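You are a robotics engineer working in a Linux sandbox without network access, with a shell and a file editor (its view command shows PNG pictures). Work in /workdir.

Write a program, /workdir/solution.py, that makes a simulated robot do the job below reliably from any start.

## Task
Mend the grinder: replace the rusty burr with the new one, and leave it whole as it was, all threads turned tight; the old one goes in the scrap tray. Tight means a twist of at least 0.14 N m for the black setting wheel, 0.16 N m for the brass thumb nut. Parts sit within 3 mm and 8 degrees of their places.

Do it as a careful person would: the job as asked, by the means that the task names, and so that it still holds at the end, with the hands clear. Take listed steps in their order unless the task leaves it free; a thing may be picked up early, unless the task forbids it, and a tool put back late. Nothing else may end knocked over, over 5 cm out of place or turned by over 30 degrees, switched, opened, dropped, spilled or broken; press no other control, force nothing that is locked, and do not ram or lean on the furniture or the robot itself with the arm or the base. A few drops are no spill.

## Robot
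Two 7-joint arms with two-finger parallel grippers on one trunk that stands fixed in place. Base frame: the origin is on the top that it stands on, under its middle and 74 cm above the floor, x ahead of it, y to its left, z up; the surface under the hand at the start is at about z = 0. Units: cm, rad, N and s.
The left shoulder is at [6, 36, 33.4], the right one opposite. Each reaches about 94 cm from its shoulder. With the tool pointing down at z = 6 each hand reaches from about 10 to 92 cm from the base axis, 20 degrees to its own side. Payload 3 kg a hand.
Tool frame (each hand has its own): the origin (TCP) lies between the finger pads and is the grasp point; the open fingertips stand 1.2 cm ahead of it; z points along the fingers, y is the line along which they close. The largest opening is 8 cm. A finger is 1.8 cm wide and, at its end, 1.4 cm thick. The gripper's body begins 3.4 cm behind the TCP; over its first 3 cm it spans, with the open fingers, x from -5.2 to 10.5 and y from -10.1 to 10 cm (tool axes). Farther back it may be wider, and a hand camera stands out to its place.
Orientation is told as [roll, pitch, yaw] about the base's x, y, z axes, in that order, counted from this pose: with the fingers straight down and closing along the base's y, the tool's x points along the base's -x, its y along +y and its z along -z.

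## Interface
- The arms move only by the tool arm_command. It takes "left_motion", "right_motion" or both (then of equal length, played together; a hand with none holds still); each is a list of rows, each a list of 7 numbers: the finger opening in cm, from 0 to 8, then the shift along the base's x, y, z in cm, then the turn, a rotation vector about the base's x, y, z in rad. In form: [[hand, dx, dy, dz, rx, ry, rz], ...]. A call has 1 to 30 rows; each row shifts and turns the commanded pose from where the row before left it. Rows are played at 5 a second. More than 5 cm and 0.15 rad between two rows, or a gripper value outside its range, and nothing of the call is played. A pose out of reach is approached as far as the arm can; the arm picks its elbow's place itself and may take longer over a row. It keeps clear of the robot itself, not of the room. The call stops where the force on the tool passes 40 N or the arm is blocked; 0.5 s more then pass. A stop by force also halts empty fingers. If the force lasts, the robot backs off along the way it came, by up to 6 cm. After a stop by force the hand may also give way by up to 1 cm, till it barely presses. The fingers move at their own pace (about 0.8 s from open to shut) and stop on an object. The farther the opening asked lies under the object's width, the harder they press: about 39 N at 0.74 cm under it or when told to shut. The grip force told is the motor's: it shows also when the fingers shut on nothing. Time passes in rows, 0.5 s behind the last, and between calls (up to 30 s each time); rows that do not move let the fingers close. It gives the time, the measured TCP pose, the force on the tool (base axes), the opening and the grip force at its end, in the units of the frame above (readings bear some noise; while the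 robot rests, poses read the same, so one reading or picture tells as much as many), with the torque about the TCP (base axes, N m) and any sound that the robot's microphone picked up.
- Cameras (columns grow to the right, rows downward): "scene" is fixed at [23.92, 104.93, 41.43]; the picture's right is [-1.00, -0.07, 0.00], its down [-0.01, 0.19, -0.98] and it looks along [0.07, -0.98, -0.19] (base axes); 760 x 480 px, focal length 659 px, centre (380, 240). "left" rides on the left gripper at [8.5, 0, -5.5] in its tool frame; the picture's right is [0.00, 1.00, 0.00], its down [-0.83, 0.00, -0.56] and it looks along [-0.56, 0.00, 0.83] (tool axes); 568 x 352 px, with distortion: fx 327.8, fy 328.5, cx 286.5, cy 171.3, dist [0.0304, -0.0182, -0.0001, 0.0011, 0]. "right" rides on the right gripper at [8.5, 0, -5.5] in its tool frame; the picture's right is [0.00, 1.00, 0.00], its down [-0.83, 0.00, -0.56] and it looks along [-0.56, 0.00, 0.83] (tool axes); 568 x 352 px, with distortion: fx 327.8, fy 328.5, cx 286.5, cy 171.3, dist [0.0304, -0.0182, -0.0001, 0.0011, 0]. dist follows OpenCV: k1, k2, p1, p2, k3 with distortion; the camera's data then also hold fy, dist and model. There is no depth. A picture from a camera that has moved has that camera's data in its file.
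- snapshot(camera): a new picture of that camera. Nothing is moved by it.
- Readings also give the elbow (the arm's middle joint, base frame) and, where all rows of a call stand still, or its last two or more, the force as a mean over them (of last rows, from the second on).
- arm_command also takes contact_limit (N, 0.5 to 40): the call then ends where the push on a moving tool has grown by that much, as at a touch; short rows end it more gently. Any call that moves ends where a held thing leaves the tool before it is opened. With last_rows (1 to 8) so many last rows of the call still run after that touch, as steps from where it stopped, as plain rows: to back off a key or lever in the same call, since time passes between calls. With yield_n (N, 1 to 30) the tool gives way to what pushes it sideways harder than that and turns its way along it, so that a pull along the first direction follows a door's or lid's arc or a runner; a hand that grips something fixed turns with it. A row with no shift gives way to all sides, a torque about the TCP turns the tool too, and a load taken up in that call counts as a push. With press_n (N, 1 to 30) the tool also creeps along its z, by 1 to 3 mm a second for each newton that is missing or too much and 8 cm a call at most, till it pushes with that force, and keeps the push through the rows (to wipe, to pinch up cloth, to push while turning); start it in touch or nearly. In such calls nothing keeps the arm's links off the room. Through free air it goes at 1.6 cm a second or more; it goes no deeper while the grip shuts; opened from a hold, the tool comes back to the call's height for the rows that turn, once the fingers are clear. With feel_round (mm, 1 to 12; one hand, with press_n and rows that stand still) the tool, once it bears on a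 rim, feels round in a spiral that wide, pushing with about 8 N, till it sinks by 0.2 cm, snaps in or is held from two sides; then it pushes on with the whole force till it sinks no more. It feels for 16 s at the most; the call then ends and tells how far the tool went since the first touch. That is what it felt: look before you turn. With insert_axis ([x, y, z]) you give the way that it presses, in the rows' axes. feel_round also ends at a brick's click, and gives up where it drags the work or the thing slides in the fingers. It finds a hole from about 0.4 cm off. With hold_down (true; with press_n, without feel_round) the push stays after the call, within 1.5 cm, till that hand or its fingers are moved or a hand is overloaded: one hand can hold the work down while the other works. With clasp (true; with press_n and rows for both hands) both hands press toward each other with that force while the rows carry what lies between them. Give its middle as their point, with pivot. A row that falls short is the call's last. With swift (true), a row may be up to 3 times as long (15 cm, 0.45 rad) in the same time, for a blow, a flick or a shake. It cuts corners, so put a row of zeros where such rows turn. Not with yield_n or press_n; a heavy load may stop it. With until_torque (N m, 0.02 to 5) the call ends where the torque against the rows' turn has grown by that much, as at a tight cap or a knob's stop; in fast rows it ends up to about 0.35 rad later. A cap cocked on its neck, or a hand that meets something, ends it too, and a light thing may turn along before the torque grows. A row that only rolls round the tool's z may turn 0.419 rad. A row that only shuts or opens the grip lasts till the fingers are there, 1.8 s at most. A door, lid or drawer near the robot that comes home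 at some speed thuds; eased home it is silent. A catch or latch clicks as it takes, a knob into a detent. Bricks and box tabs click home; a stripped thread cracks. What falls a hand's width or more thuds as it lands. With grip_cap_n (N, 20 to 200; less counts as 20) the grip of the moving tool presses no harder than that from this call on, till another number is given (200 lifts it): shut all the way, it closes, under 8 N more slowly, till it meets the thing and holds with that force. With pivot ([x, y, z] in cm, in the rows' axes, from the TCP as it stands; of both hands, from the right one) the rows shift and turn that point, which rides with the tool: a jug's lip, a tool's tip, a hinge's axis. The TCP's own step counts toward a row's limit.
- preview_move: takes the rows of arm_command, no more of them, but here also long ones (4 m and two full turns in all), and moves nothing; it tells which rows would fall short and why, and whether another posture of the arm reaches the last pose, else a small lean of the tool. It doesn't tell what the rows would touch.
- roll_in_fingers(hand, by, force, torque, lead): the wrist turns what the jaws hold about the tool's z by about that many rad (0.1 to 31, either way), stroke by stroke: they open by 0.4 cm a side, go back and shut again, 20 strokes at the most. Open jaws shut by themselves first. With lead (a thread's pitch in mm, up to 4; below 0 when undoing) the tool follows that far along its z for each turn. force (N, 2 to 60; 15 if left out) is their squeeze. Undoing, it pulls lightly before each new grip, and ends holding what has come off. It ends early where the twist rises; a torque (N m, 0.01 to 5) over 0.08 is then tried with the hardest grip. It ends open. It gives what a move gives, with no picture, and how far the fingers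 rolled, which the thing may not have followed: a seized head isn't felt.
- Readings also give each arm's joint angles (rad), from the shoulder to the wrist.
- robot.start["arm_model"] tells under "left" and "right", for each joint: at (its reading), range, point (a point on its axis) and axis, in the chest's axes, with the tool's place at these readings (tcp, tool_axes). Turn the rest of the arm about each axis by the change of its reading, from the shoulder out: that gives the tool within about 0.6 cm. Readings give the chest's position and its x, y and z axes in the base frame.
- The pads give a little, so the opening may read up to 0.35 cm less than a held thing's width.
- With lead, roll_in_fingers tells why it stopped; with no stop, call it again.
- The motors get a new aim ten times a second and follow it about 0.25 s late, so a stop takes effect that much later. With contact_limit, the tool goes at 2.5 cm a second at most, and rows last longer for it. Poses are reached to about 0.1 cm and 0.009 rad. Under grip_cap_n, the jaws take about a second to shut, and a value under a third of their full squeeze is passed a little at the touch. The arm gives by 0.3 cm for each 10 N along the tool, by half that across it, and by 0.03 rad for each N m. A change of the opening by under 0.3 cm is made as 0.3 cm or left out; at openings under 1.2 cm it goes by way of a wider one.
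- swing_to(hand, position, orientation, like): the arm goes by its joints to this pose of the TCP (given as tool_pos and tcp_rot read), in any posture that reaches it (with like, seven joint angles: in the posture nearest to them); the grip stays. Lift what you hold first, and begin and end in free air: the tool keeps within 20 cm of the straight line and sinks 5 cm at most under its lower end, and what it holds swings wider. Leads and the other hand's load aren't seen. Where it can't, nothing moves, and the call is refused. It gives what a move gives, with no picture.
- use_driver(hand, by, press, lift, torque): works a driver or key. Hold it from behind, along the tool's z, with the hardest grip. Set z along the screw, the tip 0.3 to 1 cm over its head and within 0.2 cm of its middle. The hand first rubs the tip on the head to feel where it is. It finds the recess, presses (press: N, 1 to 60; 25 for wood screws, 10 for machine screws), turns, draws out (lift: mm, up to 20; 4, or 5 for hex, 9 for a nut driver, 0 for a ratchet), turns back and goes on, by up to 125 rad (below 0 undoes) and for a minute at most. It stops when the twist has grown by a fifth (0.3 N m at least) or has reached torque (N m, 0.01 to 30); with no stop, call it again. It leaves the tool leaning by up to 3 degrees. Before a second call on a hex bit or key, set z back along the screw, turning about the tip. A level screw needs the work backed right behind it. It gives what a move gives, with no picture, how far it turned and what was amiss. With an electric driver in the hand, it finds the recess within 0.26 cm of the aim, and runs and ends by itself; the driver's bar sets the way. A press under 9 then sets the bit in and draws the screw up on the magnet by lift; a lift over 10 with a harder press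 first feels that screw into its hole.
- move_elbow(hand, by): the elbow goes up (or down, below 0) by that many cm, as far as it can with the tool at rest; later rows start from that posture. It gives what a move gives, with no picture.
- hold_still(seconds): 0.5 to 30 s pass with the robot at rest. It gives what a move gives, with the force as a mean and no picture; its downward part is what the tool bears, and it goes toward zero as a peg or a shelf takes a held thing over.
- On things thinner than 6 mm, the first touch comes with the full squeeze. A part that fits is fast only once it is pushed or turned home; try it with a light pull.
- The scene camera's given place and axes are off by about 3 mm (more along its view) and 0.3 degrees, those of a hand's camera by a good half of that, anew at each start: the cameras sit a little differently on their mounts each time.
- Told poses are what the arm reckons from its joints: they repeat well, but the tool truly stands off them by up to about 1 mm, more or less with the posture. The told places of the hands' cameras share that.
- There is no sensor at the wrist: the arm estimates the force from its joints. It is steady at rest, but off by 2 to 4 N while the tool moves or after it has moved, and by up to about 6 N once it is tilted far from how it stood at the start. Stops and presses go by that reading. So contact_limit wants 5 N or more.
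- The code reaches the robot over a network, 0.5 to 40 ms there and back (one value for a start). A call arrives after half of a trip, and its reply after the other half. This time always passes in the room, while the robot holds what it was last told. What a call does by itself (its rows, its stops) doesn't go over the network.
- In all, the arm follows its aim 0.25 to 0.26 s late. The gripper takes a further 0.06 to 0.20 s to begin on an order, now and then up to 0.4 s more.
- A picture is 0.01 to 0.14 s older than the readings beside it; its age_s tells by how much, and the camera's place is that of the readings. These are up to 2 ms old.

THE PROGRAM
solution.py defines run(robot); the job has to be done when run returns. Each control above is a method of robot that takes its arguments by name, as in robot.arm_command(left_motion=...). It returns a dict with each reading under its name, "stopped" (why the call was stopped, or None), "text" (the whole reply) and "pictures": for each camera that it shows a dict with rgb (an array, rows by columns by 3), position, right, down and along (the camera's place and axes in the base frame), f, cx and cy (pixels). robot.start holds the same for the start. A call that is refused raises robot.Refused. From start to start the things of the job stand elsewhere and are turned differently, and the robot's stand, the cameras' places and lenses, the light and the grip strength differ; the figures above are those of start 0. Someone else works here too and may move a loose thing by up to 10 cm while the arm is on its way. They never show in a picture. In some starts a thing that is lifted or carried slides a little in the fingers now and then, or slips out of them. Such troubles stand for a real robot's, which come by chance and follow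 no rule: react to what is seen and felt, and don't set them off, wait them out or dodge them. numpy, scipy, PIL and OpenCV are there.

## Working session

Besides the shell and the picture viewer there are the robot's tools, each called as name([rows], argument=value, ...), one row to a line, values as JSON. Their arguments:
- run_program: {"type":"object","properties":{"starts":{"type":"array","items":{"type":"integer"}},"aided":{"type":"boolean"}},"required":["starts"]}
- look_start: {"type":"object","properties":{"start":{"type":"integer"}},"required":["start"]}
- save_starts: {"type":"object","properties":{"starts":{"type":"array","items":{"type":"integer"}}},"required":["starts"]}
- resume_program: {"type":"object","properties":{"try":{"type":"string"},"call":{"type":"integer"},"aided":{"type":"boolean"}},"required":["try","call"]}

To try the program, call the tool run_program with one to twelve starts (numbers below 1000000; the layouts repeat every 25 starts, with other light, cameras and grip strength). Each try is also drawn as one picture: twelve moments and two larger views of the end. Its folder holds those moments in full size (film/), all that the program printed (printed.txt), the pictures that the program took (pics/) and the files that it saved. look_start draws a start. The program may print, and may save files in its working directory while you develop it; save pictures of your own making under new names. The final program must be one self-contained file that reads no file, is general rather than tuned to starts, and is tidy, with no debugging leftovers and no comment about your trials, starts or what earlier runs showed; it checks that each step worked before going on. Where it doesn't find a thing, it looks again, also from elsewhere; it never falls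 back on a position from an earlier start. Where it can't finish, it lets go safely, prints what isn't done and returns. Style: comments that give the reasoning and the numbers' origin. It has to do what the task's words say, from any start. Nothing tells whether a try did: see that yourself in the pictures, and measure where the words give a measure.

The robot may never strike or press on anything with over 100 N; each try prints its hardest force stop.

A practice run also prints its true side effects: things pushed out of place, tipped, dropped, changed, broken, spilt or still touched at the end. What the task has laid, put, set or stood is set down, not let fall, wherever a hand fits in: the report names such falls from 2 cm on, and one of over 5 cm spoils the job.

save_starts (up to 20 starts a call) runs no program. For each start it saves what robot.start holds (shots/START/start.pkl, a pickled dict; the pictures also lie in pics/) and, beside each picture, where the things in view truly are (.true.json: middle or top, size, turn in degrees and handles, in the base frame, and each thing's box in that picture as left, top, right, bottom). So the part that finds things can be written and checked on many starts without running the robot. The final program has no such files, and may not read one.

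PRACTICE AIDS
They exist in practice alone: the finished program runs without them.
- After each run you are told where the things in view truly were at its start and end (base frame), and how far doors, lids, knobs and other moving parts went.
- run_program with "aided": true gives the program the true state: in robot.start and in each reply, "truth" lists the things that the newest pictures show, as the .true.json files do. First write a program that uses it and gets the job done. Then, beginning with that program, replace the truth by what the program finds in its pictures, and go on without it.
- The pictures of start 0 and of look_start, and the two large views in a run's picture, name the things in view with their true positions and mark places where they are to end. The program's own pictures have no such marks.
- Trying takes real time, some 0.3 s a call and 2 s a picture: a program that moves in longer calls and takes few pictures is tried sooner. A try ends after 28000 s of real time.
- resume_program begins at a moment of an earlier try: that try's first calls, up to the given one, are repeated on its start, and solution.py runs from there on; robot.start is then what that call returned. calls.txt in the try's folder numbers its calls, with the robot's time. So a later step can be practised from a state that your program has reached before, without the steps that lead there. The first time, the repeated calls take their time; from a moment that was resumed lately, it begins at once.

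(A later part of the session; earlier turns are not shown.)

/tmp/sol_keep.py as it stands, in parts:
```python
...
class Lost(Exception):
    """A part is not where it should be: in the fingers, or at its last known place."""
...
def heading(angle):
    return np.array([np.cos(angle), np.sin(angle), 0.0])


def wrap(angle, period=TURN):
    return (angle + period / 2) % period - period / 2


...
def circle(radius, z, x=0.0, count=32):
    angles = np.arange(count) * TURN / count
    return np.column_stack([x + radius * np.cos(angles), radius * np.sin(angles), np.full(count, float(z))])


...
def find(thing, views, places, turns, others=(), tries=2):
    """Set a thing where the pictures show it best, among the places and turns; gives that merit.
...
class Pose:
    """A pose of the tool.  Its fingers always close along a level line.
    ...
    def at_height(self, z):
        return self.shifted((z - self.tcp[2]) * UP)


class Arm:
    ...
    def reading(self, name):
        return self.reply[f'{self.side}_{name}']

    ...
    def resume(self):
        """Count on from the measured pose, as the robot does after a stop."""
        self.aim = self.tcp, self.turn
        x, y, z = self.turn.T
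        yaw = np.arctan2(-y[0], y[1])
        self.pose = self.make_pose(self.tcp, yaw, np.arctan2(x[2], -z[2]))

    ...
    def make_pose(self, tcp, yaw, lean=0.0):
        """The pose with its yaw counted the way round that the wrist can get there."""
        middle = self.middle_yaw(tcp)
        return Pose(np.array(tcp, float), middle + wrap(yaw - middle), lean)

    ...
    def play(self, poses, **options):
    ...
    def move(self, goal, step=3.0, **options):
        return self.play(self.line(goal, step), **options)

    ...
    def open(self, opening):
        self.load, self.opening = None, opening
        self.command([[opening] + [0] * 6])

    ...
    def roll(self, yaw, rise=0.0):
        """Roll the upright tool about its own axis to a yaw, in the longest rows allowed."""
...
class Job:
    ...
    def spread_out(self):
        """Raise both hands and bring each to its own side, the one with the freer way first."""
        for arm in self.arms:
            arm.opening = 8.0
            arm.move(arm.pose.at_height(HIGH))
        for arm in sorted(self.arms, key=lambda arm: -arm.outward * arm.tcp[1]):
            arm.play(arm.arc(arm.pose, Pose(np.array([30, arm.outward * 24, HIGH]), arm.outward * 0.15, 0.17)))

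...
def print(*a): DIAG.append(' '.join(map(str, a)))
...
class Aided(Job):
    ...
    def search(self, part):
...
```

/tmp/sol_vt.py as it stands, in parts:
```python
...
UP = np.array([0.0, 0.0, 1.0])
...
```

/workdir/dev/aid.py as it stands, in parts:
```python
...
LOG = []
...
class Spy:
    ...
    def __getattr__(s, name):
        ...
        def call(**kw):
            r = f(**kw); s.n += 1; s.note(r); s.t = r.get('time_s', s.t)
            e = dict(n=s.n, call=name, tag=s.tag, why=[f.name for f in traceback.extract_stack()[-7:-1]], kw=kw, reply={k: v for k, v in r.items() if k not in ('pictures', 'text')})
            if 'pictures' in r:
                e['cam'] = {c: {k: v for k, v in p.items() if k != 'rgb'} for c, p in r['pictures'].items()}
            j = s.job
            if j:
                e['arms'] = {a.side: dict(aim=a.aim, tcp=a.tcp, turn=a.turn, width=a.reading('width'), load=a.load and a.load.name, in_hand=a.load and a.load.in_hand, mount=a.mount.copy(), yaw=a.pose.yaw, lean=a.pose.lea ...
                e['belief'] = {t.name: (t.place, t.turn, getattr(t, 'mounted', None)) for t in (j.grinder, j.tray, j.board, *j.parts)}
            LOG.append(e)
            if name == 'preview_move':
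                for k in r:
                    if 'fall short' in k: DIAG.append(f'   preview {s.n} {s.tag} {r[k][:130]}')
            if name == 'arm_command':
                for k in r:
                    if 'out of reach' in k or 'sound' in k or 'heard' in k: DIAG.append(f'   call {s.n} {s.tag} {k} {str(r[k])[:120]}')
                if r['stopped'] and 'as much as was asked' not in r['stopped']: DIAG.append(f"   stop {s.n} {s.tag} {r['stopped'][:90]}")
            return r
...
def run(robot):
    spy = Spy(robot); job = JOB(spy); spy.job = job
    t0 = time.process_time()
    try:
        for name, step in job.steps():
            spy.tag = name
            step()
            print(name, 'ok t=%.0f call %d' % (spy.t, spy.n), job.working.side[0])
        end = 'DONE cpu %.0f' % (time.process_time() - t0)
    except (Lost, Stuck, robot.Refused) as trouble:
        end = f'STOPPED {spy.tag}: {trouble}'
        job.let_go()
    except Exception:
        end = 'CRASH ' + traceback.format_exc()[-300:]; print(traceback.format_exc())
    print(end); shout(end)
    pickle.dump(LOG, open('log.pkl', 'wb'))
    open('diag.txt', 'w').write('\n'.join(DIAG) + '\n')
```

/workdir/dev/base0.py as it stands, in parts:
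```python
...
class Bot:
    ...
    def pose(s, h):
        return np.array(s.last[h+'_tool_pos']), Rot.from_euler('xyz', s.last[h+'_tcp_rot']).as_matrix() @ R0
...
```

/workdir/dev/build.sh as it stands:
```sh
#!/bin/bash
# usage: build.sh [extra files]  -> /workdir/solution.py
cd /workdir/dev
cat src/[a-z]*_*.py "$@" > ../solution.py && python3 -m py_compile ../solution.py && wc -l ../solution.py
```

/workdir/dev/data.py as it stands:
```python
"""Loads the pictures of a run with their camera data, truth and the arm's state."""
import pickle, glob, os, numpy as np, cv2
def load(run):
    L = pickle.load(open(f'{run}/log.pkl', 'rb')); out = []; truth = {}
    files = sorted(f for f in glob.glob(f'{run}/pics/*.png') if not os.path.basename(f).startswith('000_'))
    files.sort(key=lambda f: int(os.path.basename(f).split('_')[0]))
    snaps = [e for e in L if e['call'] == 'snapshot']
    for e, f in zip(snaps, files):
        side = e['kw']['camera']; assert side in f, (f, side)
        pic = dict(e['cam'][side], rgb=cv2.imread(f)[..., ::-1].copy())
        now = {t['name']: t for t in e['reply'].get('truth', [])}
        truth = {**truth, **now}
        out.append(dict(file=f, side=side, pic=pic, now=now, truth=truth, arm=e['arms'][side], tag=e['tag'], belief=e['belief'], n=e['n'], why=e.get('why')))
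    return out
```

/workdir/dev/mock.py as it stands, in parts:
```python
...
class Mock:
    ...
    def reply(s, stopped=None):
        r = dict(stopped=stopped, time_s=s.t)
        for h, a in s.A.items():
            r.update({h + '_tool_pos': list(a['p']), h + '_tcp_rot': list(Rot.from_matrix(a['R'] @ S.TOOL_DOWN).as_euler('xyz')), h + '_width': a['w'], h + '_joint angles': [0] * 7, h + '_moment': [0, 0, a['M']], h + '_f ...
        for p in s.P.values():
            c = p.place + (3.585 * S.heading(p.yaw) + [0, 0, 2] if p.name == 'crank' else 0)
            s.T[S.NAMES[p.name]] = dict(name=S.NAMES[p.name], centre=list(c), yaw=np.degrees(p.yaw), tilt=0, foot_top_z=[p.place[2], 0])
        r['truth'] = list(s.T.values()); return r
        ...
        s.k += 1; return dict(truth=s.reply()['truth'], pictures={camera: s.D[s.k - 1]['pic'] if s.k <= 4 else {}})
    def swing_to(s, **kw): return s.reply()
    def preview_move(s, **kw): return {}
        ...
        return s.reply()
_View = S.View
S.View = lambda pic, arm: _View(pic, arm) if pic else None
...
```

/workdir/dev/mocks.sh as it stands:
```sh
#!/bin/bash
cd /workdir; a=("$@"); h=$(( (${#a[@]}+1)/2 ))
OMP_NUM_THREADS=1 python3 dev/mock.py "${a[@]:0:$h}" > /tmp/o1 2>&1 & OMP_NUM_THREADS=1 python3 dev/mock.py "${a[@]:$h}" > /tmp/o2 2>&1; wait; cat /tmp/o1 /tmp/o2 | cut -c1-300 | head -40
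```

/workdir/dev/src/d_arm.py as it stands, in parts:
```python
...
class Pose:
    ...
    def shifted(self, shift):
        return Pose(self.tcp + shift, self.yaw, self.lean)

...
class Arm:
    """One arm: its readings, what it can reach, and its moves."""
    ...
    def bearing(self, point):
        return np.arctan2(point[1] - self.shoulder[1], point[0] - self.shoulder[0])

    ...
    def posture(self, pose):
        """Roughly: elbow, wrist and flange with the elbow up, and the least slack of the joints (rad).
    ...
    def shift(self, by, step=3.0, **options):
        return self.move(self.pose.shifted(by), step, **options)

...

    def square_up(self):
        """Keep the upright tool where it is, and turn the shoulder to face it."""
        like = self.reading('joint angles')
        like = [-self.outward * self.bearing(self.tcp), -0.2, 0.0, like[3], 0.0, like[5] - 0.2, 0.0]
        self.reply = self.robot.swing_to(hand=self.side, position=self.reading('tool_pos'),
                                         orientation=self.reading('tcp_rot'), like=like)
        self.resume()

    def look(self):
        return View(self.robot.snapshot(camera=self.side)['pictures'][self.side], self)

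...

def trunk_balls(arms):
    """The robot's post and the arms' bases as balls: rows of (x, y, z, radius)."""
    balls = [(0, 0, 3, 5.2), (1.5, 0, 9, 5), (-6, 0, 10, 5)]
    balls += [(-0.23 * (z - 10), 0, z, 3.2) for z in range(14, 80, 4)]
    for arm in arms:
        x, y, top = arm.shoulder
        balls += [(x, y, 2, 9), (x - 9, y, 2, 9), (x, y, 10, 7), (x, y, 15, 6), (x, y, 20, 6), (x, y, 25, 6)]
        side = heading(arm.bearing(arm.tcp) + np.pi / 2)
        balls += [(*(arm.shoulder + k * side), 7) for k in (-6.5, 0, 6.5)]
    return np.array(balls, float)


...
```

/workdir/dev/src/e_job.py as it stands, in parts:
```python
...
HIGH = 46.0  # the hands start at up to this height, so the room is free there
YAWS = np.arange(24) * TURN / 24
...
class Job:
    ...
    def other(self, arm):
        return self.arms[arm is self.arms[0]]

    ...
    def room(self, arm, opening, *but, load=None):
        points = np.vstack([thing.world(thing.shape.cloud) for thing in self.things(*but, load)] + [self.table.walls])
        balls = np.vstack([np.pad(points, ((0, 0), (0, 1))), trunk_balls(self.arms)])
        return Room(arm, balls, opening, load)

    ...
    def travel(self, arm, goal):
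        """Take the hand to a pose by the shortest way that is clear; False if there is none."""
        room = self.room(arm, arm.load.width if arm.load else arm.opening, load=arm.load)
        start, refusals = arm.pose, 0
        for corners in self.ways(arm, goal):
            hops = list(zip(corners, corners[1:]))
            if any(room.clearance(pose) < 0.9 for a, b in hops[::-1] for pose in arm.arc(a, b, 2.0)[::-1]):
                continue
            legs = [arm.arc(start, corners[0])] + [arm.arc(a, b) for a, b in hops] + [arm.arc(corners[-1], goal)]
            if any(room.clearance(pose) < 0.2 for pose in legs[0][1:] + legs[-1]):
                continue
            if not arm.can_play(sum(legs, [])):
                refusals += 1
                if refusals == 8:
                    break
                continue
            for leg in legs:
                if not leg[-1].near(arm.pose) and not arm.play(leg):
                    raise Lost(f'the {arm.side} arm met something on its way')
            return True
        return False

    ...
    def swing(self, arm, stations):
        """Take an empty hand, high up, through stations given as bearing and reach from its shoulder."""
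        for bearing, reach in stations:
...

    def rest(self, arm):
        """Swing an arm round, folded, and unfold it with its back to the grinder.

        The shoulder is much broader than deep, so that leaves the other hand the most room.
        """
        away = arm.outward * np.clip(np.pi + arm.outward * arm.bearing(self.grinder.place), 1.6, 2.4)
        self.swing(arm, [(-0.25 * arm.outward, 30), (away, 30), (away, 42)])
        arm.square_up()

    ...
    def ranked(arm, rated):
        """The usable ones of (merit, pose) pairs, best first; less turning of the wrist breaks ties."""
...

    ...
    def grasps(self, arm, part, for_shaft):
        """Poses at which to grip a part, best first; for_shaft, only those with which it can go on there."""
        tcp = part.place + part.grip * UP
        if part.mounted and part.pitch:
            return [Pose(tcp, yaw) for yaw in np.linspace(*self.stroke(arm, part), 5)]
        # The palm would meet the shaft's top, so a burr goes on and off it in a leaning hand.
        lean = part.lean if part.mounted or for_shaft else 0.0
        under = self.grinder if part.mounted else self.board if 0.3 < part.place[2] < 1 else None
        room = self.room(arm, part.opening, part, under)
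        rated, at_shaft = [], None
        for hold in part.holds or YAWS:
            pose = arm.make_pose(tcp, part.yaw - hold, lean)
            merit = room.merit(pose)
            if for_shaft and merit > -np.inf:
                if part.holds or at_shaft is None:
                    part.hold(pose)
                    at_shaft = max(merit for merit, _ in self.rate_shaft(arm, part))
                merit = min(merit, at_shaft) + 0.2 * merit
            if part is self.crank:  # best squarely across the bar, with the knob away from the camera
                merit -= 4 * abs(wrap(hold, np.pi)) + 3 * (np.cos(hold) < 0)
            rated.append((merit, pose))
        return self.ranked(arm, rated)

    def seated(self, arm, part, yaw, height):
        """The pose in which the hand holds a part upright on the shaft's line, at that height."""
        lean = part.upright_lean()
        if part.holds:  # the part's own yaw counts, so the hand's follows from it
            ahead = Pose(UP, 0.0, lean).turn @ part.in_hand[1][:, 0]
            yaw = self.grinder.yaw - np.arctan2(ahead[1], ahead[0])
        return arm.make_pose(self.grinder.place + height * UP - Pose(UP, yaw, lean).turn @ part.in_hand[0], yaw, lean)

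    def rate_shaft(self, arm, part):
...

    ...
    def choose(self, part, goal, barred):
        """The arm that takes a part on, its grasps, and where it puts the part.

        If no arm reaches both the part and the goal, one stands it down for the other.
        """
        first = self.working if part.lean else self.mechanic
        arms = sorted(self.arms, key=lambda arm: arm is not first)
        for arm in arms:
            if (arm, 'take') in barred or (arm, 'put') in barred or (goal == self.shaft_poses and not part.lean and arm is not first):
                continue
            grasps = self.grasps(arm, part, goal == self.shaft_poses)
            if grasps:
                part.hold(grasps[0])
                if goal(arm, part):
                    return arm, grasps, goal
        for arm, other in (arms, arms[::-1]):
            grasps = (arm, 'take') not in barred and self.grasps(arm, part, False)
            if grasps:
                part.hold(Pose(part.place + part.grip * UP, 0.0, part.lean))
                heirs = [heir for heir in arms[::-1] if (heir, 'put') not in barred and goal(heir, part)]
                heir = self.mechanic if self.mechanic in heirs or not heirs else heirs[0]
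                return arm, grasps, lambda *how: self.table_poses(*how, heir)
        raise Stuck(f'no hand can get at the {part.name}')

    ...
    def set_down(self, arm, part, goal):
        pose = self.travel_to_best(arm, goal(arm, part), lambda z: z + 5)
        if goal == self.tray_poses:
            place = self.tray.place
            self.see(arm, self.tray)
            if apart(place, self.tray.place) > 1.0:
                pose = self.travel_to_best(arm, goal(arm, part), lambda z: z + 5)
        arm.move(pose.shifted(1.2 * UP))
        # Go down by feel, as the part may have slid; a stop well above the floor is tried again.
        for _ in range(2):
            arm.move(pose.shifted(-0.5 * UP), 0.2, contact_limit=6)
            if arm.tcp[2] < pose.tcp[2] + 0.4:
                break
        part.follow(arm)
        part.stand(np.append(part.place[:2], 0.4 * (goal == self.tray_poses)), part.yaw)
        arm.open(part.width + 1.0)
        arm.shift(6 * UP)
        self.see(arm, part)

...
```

```bash
cd /workdir
python3 - <<'EOF'
import re, numpy as np
t=open('/workdir/summary.txt').read().split('-- ')[1:]
for b in t:
    n=b.split()[0]
    def g(name):
        m=re.search(r'    '+name+r' \[([^\]]*)\] .*? (-?[\d.]+)\n',b)
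        return (np.array(eval(m[1]))[:2],float(m[2])) if m else (np.array([np.nan]*2),np.nan)
    G,y=g('grinder body'); B,_=g('new burr'); L,ly=g('spice grinder leaflet')
    sh=np.array([6,36*np.sign(G[1])]); d=sh-G
    print(n,G,y,'d_sh %.1f'%np.linalg.norm(d),'crank vs shoulder %.0f'%((y-np.degrees(np.arctan2(d[1],d[0]))+180)%360-180),'d_post %.1f'%np.linalg.norm(G),'burr',B,'leaf',L,ly)
EOF
cat > dev/e16.py <<'EOF'


def run(robot):
    import re
    job = Job(robot); out = []
    job.spread_out()
    L, R = job.arms
    R.move(Pose(np.array([35, -29, 48.]), 0.25)); R.play(R.arc(R.pose, Pose(R.shoulder * [1, 1, 0] + 30 * heading(-2.37) + 48 * UP, -2.37)))
    b = -2.37
    robot.swing_to(hand='right', position=[6 + 60 * np.cos(b), -36 + 60 * np.sin(b), 46], orientation=[0, 0, b], like=[b, 0.1, 0, 1.7, 0, 1.3, 0])
    face = b + np.pi; back = face + np.pi - TURN * 0  # yaw at which the hand's back faces the shoulder
    for d in (17.7, 21.0):
        P = R.shoulder * [1, 1, 0] + d * heading(face)
        home = L.make_pose(P + 40 * UP, back)
        L.move(L.pose.at_height(40)); L.move(home)
        for z in (27, 21, 17, 14.3, 9.5, 6.5, 1.5):
            L.move(home.at_height(z)); res = []
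            for sign in (1, -1):
                r = robot.preview_move(left_motion=[[8, 0, 0, 0, 0, 0, sign * 0.1]] * 30)
                short = r.get('left hand would fall short', '')
                hard = int(re.search(r'\d+', short)[0]) if short else 31
                rows = re.findall(r'\d+', short.split('(')[0]); k = 0; jump = None
                while k + 2 < min(hard, 22):
                    step = 2 if k >= 4 else 4
                    if k + step >= hard: break
                    e = np.array(L.reading('elbow')); L.roll(L.pose.yaw + sign * 0.1 * step); k += step
                    if np.linalg.norm(e - L.reading('elbow')) > 5: jump = k; break
                res.append(f"hard {rows[:1]}-{rows[-1:]} {short.split(':')[1][14:32] if short else ''} jump {jump} el {np.round(L.reading('elbow'))}")
                L.roll(home.yaw)
                if L.reading('elbow')[0] > 22: L.reply = robot.move_elbow(hand='left', by=30); L.resume()
            out.append(f"d {d} z {z} q7 {L.reading('joint angles')[6]} " + ' | '.join(res))
    open('diag.txt', 'w').write('\n'.join(out))
EOF
dev/build.sh e16.py
```

```text
0 [27.8 21.3] -150.0 d_sh 26.3 crank vs shoulder 64 d_post 35.0 burr [52.1 23.2] leaf [56.   0.4] -130.0
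1 [27.5 -7.2] -39.0 d_sh 35.9 crank vs shoulder 88 d_post 28.4 burr [11.5  5.5] leaf [51.6  3.9] -42.0
2 [29.  -6.2] -48.0 d_sh 37.6 crank vs shoulder 80 d_post 29.7 burr [14.1  4.2] leaf [54.1  2.2] -50.0
3 [25.  -4.4] -97.0 d_sh 36.9 crank vs shoulder 24 d_post 25.4 burr [9.8 8.4] leaf [53.8  1.3] -40.0
4 [ 20.9 -10.7] -76.0 d_sh 29.4 crank vs shoulder 44 d_post 23.5 burr [16.6  7. ] leaf [53.5  3.5] -43.0
5 [11.9 15.6] -116.0 d_sh 21.2 crank vs shoulder 138 d_post 19.6 burr [nan nan] leaf [55.  3.] -89.0
6 [22.2 -8.8] -36.0 d_sh 31.7 crank vs shoulder 85 d_post 23.9 burr [13.3  7.3] leaf [54.2  5.9] -45.0
7 [17.4 15.7] -103.0 d_sh 23.3 crank vs shoulder 138 d_post 23.4 burr [28.5 29. ] leaf [54.8  8.1] -87.0
8 [ 21.8 -12.5] -96.0 d_sh 28.3 crank vs shoulder 28 d_post 25.1 burr [12.2  6.3] leaf [47.4  0.8] -48.0
9 [21.8 -8.7] -82.0 d_sh 31.5 crank vs shoulder 38 d_post 23.5 burr [10.1 11.2] leaf [51.4  4.5] -47.0
10 [22.4 20.1] -57.0 d_sh 22.8 crank vs shoulder 167 d_post 30.1 burr [41.5 36.8] leaf [59.2 15.2] -99.0
11 [ 23.  -11.8] -81.0 d_sh 29.6 crank vs shoulder 44 d_post 25.9 burr [15.7  9.1] leaf [53.7  3.9] -46.0
12 [16.9 13. ] -92.0 d_sh 25.5 crank vs shoulder 153 d_post 21.3 burr [27.8 31.8] leaf [nan nan] nan
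13 [13.2 16.3] -138.0 d_sh 21.0 crank vs shoulder 112 d_post 21.0 burr [36.5 33. ] leaf [56.4  5.7] -90.0
14 [ 18.8 -15.8] -1.0 d_sh 23.9 crank vs shoulder 121 d_post 24.6 burr [17.6  0.9] leaf [51.5 -2.9] -54.0
15 [ 23.3 -18.3] -50.0 d_sh 24.8 crank vs shoulder 84 d_post 29.6 burr [12.4  1.8] leaf [48.3  1.7] -41.0
16 [25.3 -4.8] -85.0 d_sh 36.7 crank vs shoulder 37 d_post 25.8 burr [16.   9.4] leaf [51.3  4.4] -38.0
17 [17.1 14. ] -59.0 d_sh 24.6 crank vs shoulder -176 d_post 22.1 burr [34.5 27.1] leaf [nan nan] nan
18 [ 24.3 -12.6] -65.0 d_sh 29.7 crank vs shoulder 63 d_post 27.4 burr [15.5  4. ] leaf [51.1 -0.7] -50.0
19 [20.4 20.7] -87.0 d_sh 21.0 crank vs shoulder 140 d_post 29.1 burr [38.3 40.1] leaf [59.9 15.5] -97.0
20 [ 17.8 -16.2] -85.0 d_sh 23.0 crank vs shoulder 36 d_post 24.1 burr [9.2 8.1] leaf [51.8  3.1] -47.0
21 [22.7 -6.9] -65.0 d_sh 33.6 crank vs shoulder 55 d_post 23.7 burr [15.3  7.6] leaf [51.3  5.2] -42.0
22 [ 22.4 -13.6] -44.0 d_sh 27.8 crank vs shoulder 82 d_post 26.2 burr [14.7  5.6] leaf [50.  -1.5] -40.0
23 [19.4 -9.3] -28.0 d_sh 29.9 crank vs shoulder 89 d_post 21.5 burr [13.4  4.2] leaf [52.6  3.1] -37.0
24 [ 18.9 -23.8] -47.0 d_sh 17.8 crank vs shoulder 90 d_post 30.4 burr [17.3  6.5] leaf [55.2 -7.1] -51.0
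1406 ../solution.py
```

run_program(starts=[26], aided=true)

```text
start 26: the program ran to its end; ended at 242 s after 297 calls; force stops 2, the hardest at 40 N; side effects: none; picture: runs/024_start26/film.png
truly, at the start (base frame, cm): grinder body middle [27.5, -7.2, 8.3], turned -39.0 degrees; new burr middle [11.5, 5.5, 1.9], turned -62.0 degrees; brass hopper middle [27.5, -7.2, 10.0], turned -39.0 degrees; crank middle [30.4, -9.5, 16.3], turned -39.0 degrees; black setting wheel middle [27.5, -7.2, 13.7], turned -39.0 degrees; brass thumb nut middle [27.5, -7.2, 16.4], turned -39.0 degrees; scrap top [53.4, -27.3, 0.4], turned -39.0 degrees; coffee maker brew button middle [59.0, 27.2, 37.2], slid to -0.0 (shut 0.0, open 0.3); coffee maker water tank middle [66.3, 24.2, 27.7], turned -135.0 degrees; coffee maker power button middle [63.3, 31.5, 37.2], slid to -0.0 (shut 0.0, open 0.3); coffee maker lid middle [54.4, 36.2, 39.9], turned to -0.0 degrees (shut 0.0, open 85.0); spice grinder leaflet middle [51.6, 3.9, 13.3], turned -42.0 degrees; capsule coffee maker middle [59.4, 31.1, 28.5], turned -135.0 degrees; scrap tray middle [53.4, -27.3, 1.1], turned -39.0 degrees; capsule coffee maker socket switch middle [81.7, 17.8, 30.9], turned to 9.0 degrees (shut -9.0, open 9.0); capsule coffee maker plug middle [83.0, 20.2, 27.5], turned -135.0 degrees
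truly, at the end (base frame, cm): grinder body middle [26.1, -4.9, 8.3], turned -53.0 degrees; brass hopper middle [26.0, -4.9, 10.0], turned -54.0 degrees; crank middle [28.3, -7.8, 16.3], turned -53.0 degrees; black setting wheel middle [26.1, -4.9, 13.7], turned -53.0 degrees; brass thumb nut middle [26.1, -4.9, 16.4], turned -53.0 degrees; scrap top [53.4, -27.3, 0.4], turned -39.0 degrees; scrap tray middle [53.4, -27.3, 1.1], turned -39.0 degrees; spice grinder leaflet middle [51.6, 3.9, 13.3], turned -42.0 degrees
truly, parts that move: coffee maker brew button slides from 0 (shut) to 3 (open) mm: -0 at the start, -0 to -0 on the way, -0 at the end; coffee maker power button slides from 0 (shut) to 3 (open) mm: -0 at the start, -0 to -0 on the way, -0 at the end; coffee maker lid turns from 0 (shut) to 85 (open) degrees: -0 at the start, -0 to -0 on the way, -0 at the end; capsule coffee maker socket switch turns from -9 (shut) to 9 (open) degrees: 9 at the start, 9 to 9 on the way, 9 at the end
```

```bash
cd /workdir; cut -c1-300 runs/024_start26/diag.txt | head -70
```

```text
d 17.7 z 27 q7 -0.881 hard ['28']-['30']  meet the other ar jump 18 el [32. 23. 49.] | hard ['27']-['30']  meet the other ar jump None el [16. 22. 61.]
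d 17.7 z 21 q7 -0.833 hard []-[]  jump None el [12. 19. 61.] | hard []-[]  jump None el [19. 20. 59.]
d 17.7 z 17 q7 -0.801 hard ['28']-['30']  meet the other ar jump None el [12. 17. 60.] | hard []-[]  jump None el [21. 19. 57.]
d 17.7 z 14.3 q7 -0.782 hard ['28']-['30']  meet the other ar jump None el [12. 16. 59.] | hard ['30']-['30']  meet the other ar jump None el [22. 18. 56.]
d 17.7 z 9.5 q7 -0.74 hard ['10']-['30']  meet the robot's  jump None el [15. 14. 56.] | hard ['9']-['30']  meet the robot's  jump None el [20. 16. 55.]
d 17.7 z 6.5 q7 -0.73 hard ['10']-['30']  meet the robot's  jump None el [15. 13. 55.] | hard ['9']-['30']  meet the robot's  jump None el [20. 14. 53.]
d 17.7 z 1.5 q7 -0.668 hard ['10']-['30']  meet the robot's  jump None el [16. 11. 52.] | hard ['9']-['30']  meet the robot's  jump None el [21. 12. 50.]
d 21.0 z 27 q7 -0.908 hard []-[]  jump None el [12. 23. 63.] | hard []-[]  jump None el [15. 23. 62.]
d 21.0 z 21 q7 -0.869 hard []-[]  jump None el [12. 20. 61.] | hard []-[]  jump None el [18. 22. 60.]
d 21.0 z 17 q7 -0.833 hard []-[]  jump None el [13. 19. 60.] | hard []-[]  jump None el [20. 21. 59.]
d 21.0 z 14.3 q7 -0.799 hard []-[]  jump None el [12. 17. 59.] | hard []-[]  jump None el [22. 20. 57.]
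d 21.0 z 9.5 q7 -0.768 hard []-[]  jump None el [12. 15. 57.] | hard []-[]  jump None el [23. 18. 55.]
d 21.0 z 6.5 q7 -0.74 hard ['29']-['30']  meet the robot's  jump None el [12. 13. 56.] | hard ['30']-['30']  meet the robot's  jump None el [24. 17. 53.]
d 21.0 z 1.5 q7 -0.735 hard ['29']-['30']  meet the robot's  jump None el [12. 11. 53.] | hard []-[]  jump None el [23. 14. 51.]
```

```bash
cd /workdir; python3 - <<'EOF'
p='dev/src/d_arm.py'; s=open(p).read()
a=s.index("    def square_up(self):"); b=s.index("    def look(self):")
s=s[:a]+'''    def stretch_out(self, bearing, z):
        """Reach out level, with the shoulder facing the hand and the upper arm leaning toward it."""
        tcp = self.shoulder * [1, 1, 0] + 60 * heading(bearing) + z * UP
        self.reply = self.robot.swing_to(hand=self.side, position=tcp.tolist(), orientation=[0, 0, float(bearing)],
                                         like=[float(-self.outward * bearing), 0.1, 0, 1.6, 0, 1.3, 0])
        self.resume()

    def raise_elbow(self):
        """The arm lets its elbow drift outward, or swings it there at a tight spot; posture() has it up."""
        if np.linalg.norm(self.posture(self.pose)[0][0] - self.reading('elbow')) > 9:
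            self.reply = self.robot.move_elbow(hand=self.side, by=30)

'''+s[b:]
s=s.replace('''        balls += [(x, y, 2, 9), (x - 9, y, 2, 9), (x, y, 10, 7), (x, y, 15, 6), (x, y, 20, 6), (x, y, 25, 6)]
        side = heading(arm.bearing(arm.tcp) + np.pi / 2)
        balls += [(*(arm.shoulder + k * side), 7) for k in (-6.5, 0, 6.5)]''','''        balls += [(x, y, z, 6) for z in range(15, 70, 5)] + [(x - 9, y, 2, 9)]
        # The foot, with the margin that the robot keeps from it: 11 cm round up to 15 cm high.
        balls += [(*point, 3.5) for z in (2, 7, 11.5) for point in circle(7.5, z, count=14) + [x, y, 0]]
        side = heading(arm.bearing(arm.tcp) + np.pi / 2)
        balls += [(*(arm.shoulder + k * side), 7.5) for k in (-6.5, 0, 6.5)]''')
open(p,'w').write(s)
p='dev/src/e_job.py'; s=open(p).read()
s=s.replace('''        self.swing(arm, [(-0.25 * arm.outward, 30), (away, 30), (away, 42)])
        arm.square_up()''','''        self.swing(arm, [(-0.25 * arm.outward, 30), (away, 30)])
        arm.stretch_out(away, HIGH + 2)''')
s=s.replace('''        room = self.room(arm, arm.load.width if arm.load else arm.opening, load=arm.load)
        start, refusals = arm.pose, 0
''','''        room = self.room(arm, arm.load.width if arm.load else arm.opening, load=arm.load)
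        arm.raise_elbow()
        start, refusals = arm.pose, 0
''')
s=s.replace('''                    raise Lost(f'the {arm.side} arm met something on its way')
            return True''','''                    raise Lost(f'the {arm.side} arm met something on its way')
                arm.raise_elbow()
            return True''')
s=s.replace('''        arm.move(pose.shifted(1.2 * UP))
        # Go down by feel, as the part may have slid; a stop well above the floor is tried again.
        for _ in range(2):
            arm.move(pose.shifted(-0.5 * UP), 0.2, contact_limit=6)
            if arm.tcp[2] < pose.tcp[2] + 0.4:
                break
''','''        arm.move(pose.shifted(1.5 * UP))
        # Go down by feel, as the part may have slid; a stop well above the floor is tried again.
        for _ in range(2):
            arm.move(pose.shifted(-0.5 * UP), 0.2, contact_limit=6)
            if arm.tcp[2] < pose.tcp[2] + 0.4:
                break
        if arm.tcp[2] > pose.tcp[2] + 1.3:
            arm.shift(4 * UP)
            raise Lost(f'something is in the way of the {part.name}')
''')
# leaning grasps where an upright hand has no room
old=s[s.index("        # The palm would meet the shaft's top, so a burr"):s.index("    def seated(self")]
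new='''        under = self.grinder if part.mounted else self.board if 0.3 < part.place[2] < 1 else None
        room = self.room(arm, part.opening, part, under)
        # The palm would meet the shaft's top, so a burr goes on and off it in a leaning hand.
        # Otherwise the hand leans only to keep away from something close by.
        leans = [part.lean] if part.mounted or for_shaft else [0.0, -0.3, 0.5]
        rated, at_shaft = [], None
        for lean in leans:
            tips = 1.3 * np.cos(lean) + 0.95 * abs(np.sin(lean))  # how far the fingers reach under the TCP
            for hold in part.holds or YAWS:
                pose = arm.make_pose(part.place + max(part.grip, tips) * UP, part.yaw - hold, lean)
                merit = room.merit(pose) - 4 * (lean != leans[0])
                if for_shaft and merit > -np.inf:
                    if part.holds or at_shaft is None:
                        part.hold(pose)
                        at_shaft = max(merit for merit, _ in self.rate_shaft(arm, part))
                    merit = min(merit, at_shaft) + 0.2 * merit
                if part is self.crank:  # best squarely across the bar, with the knob away from the camera
                    merit -= 4 * abs(wrap(hold, np.pi)) + 3 * (np.cos(hold) < 0)
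                rated.append((merit, pose))
        return self.ranked(arm, rated)

'''
s=s.replace(old,new)
open(p,'w').write(s)
p='dev/mock.py'; s=open(p).read()
s=s.replace("    def swing_to(s, **kw): return s.reply()","""    def swing_to(s, hand, position, orientation, like):
        s.A[hand].update(p=np.array(position), R=Rot.from_euler('xyz', orientation).as_matrix() @ S.TOOL_DOWN); return s.reply()
    def move_elbow(s, **kw): return s.reply()""").replace("_View = S.View","S.Arm.raise_elbow = lambda s: None\n_View = S.View")
open(p,'w').write(s)
EOF
python3 - <<'EOF'
import sys; sys.path.insert(0,'/workdir/dev')
import pickle, numpy as np
from vt import S
# how far is the true elbow from the model's, over a logged run?
class R: start=pickle.load(open('/workdir/shots/19/start.pkl','rb'))
arm=S.Arm(R,'right'); L=pickle.load(open('/workdir/runs/021_start44/log.pkl','rb')); out=[]
for e in L:
    if e['call']=='arm_command' and 'right_motion' in e['kw']:
        a=e['arms']['right']; arm.reply=e['reply']; arm.resume()
        el=arm.posture(arm.pose)[0][0]; q=e['reply']['right_joint angles']
        out.append((e['n'],round(float(np.linalg.norm(el-e['reply']['right_elbow'])),0),round(q[2],1),round(q[1],1)))
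print(out[::6])
EOF
```

```text
[(2, 0.0, 0.1, 0.0), (50, 0.0, -0.0, 0.3), (61, 0.0, -0.0, 0.3), (67, 0.0, -0.0, 0.3), (73, 8.0, 0.7, 0.4), (79, 0.0, -0.0, 0.3), (85, 8.0, 0.7, 0.4), (91, 0.0, -0.0, 0.3), (99, 6.0, 0.3, 0.6), (107, 7.0, 0.8, 0.4), (116, 8.0, 0.7, 0.5), (124, 6.0, 0.3, 0.4), (134, 8.0, 0.6, 0.5), (142, 25.0, 1.3, 1.0), (148, 7.0, 0.6, 0.4), (154, 23.0, 1.3, 0.9), (160, 6.0, 0.5, 0.4), (167, 20.0, 1.0, 1.0), (176, 18.0, 1.2, 0.8), (185, 18.0, 1.1, 0.8), (193, 20.0, 1.1, 0.6), (203, 10.0, 0.8, 0.8), (211, 4.0, 0.7, -0.2), (220, 4.0, 0.7, 0.2), (229, 8.0, 0.5, 1.3), (238, 10.0, 0.7, 1.0), (246, 8.0, 0.7, 0.8), (253, 8.0, 0.7, 0.8), (263, 6.0, 0.5, 0.3), (270, 7.0, 0.9, 0.3), (279, 11.0, 0.8, 0.5), (288, 14.0, 0.8, 0.8), (295, 14.0, 0.7, 0.9), (305, 12.0, 1.0, 0.5), (314, 21.0, 1.2, 0.9), (320, 5.0, 0.4, 0.4), (326, 22.0, 1.2, 0.9), (332, 11.0, 0.8, 0.5), (338, 17.0, 1.1, 0.7), (344, 9.0, 0.7, 0.5), (350, 22.0, 1.2, 0.9), (356, 16.0, 1.0, 0.7), (362, 14.0, 1.0, 0.6), (368, 11.0, 1.0, 0.5), (378, 12.0, 0.5, 0.5), (387, 14.0, 1.1, 0.6), (394, 14.0, 1.1, 0.6), (404, 11.0, 0.5, 0.7), (411, 10.0, 0.9, 0.5), (421, 10.0, 0.9, 0.5), (429, 3.0, 0.3, 0.3), (435, 16.0, 1.1, 0.6), (441, 3.0, 0.3, 0.3), (447, 15.0, 1.1, 0.6), (453, 11.0, 0.9, 0.5), (459, 5.0, 0.5, 0.4), (465, 11.0, 0.9, 0.5), (471, 9.0, 0.8, 0.5), (477, 6.0, 0.6, 0.4), (483, 4.0, 0.5, 0.3)]
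```

```bash
cd /workdir; python3 - <<'EOF'
p='dev/aid.py'; s=open(p).read()
s=s.replace("""            print(name, 'ok t=%.0f call %d' % (spy.t, spy.n), job.working.side[0])""","""            els = [e['reply'][job.working.side + '_elbow'] for e in LOG if e['tag'] == name and e['call'] == 'arm_command']
            print(name, 'ok t=%.0f call %d' % (spy.t, spy.n), 'elbow', np.round(max(els, key=lambda e: e[0])), job.working.side[0])""")
s=s.replace("""if 'out of reach' in k or 'sound' in k or 'heard' in k:""","""if 'out of reach' in k or 'sound' in k or 'heard' in k or 'leant' in k:""")
s=s.replace("""r[k][:130]""","""r[k][r[k].find('('):][:70]""")
open(p,'w').write(s)
p='dev/mock.py'; s=open(p).read()
s=s.replace("h + '_joint angles': [0] * 7,","h + '_joint angles': [0] * 7, h + '_elbow': [0] * 3,")
open(p,'w').write(s)
EOF
dev/build.sh aid.py; time dev/mocks.sh 26 49 39 38
```

```text
1495 ../solution.py
26 g [27.5 -7.2]  STOPPED find the things: the right arm cannot swing round t 10 calls 12 {} []
49 g [ 18.9 -23.8]  STOPPED find the things: the right arm cannot swing round t 10 calls 12 {} []
39 g [ 18.8 -15.8]  STOPPED find the things: the right arm cannot swing round t 10 calls 12 {} []
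38 g [13.2 16.3]  STOPPED find the things: the left arm cannot swing round t 10 calls 12 {} []
real	0m7.240s
user	0m13.228s
sys	0m0.758s
```

```bash
cd /workdir; python3 - <<'EOF'
p='dev/src/d_arm.py'; s=open(p).read()
s=s.replace('''def trunk_balls(arms):
    """The robot's post and the arms' bases as balls: rows of (x, y, z, radius)."""''','''def trunk_balls(working, idle):
    """The robot's post, the arms' bases and the idle upper arm as balls: rows of (x, y, z, radius)."""''')
s=s.replace('''    for arm in arms:
        x, y, top = arm.shoulder
        balls += [(x, y, z, 6) for z in range(15, 70, 5)] + [(x - 9, y, 2, 9)]''','''    for arm, height in ((working, 30), (idle, 70)):
        x, y, _ = arm.shoulder
        balls += [(x, y, z, 6) for z in range(15, height, 5)] + [(x - 9, y, 2, 9)]''')
open(p,'w').write(s)
p='dev/src/e_job.py'; s=open(p).read()
s=s.replace("trunk_balls(self.arms)","trunk_balls(arm, self.other(arm))")
open(p,'w').write(s)
EOF
dev/build.sh aid.py; time dev/mocks.sh 26 49 39 38
```

```text
1495 ../solution.py
26 g [27.5 -7.2] llllllllllllll DONE cpu 19 t 590 calls 434 {'thumb n': [27, -23], 'crank': [39, -20], 'setting': [12, -12], 'hopper': [19, -22]} [19, 19, 19, 24, 19, 19]
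49 g [ 18.9 -23.8] ll STOPPED take off the crank: no hand can get at the crank t 159 calls 126 {'thumb n': [26, -8]} [19]
39 g [ 18.8 -15.8] lllllrrlllllll DONE cpu 20 t 642 calls 483 {'thumb n': [39, -20], 'crank': [30, -28], 'setting': [33, -15], 'hopper': [28, -7], 'rusty b': [25, 15]} [22, 19, 19, 24, 22, 19]
     ['the left arm finds no ']
38 g [13.2 16.3] rrrrrrlrrrrrrr DONE cpu 72 t 652 calls 485 {'thumb n': [31, 13], 'crank': [24, 2], 'setting': [34, 1], 'hopper': [27, 22], 'new bur': [21, -7]} [19, 19, 19, 24, 22, 19]
     ['the right arm finds no']
real	1m32.721s
user	2m4.518s
sys	0m0.915s
```

```bash
cd /workdir; sed -i 's/balls += \[(\*(arm.shoulder + k \* side), 7.5) for k in (-6.5, 0, 6.5)\]/balls += [(*(arm.shoulder + k * side), 6.2) for k in (-7.5, -4, 0, 4, 7.5)]/' dev/src/d_arm.py; dev/build.sh aid.py; time dev/mocks.sh 49 45
```

```text
1495 ../solution.py
49 g [ 18.9 -23.8] llllllllllllll DONE cpu 18 t 697 calls 552 {'thumb n': [26, -8], 'crank': [35, -19], 'setting': [34, -33], 'hopper': [10, -11]} [19, 19, 19, 24, 19, 19]
45 g [ 17.8 -16.2] llllllllllllll DONE cpu 15 t 582 calls 432 {'thumb n': [36, -14], 'crank': [26, -2], 'setting': [32, -25], 'hopper': [22, 2]} [19, 19, 19, 24, 19, 19]
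real	0m18.755s
user	0m33.480s
sys	0m0.472s
```

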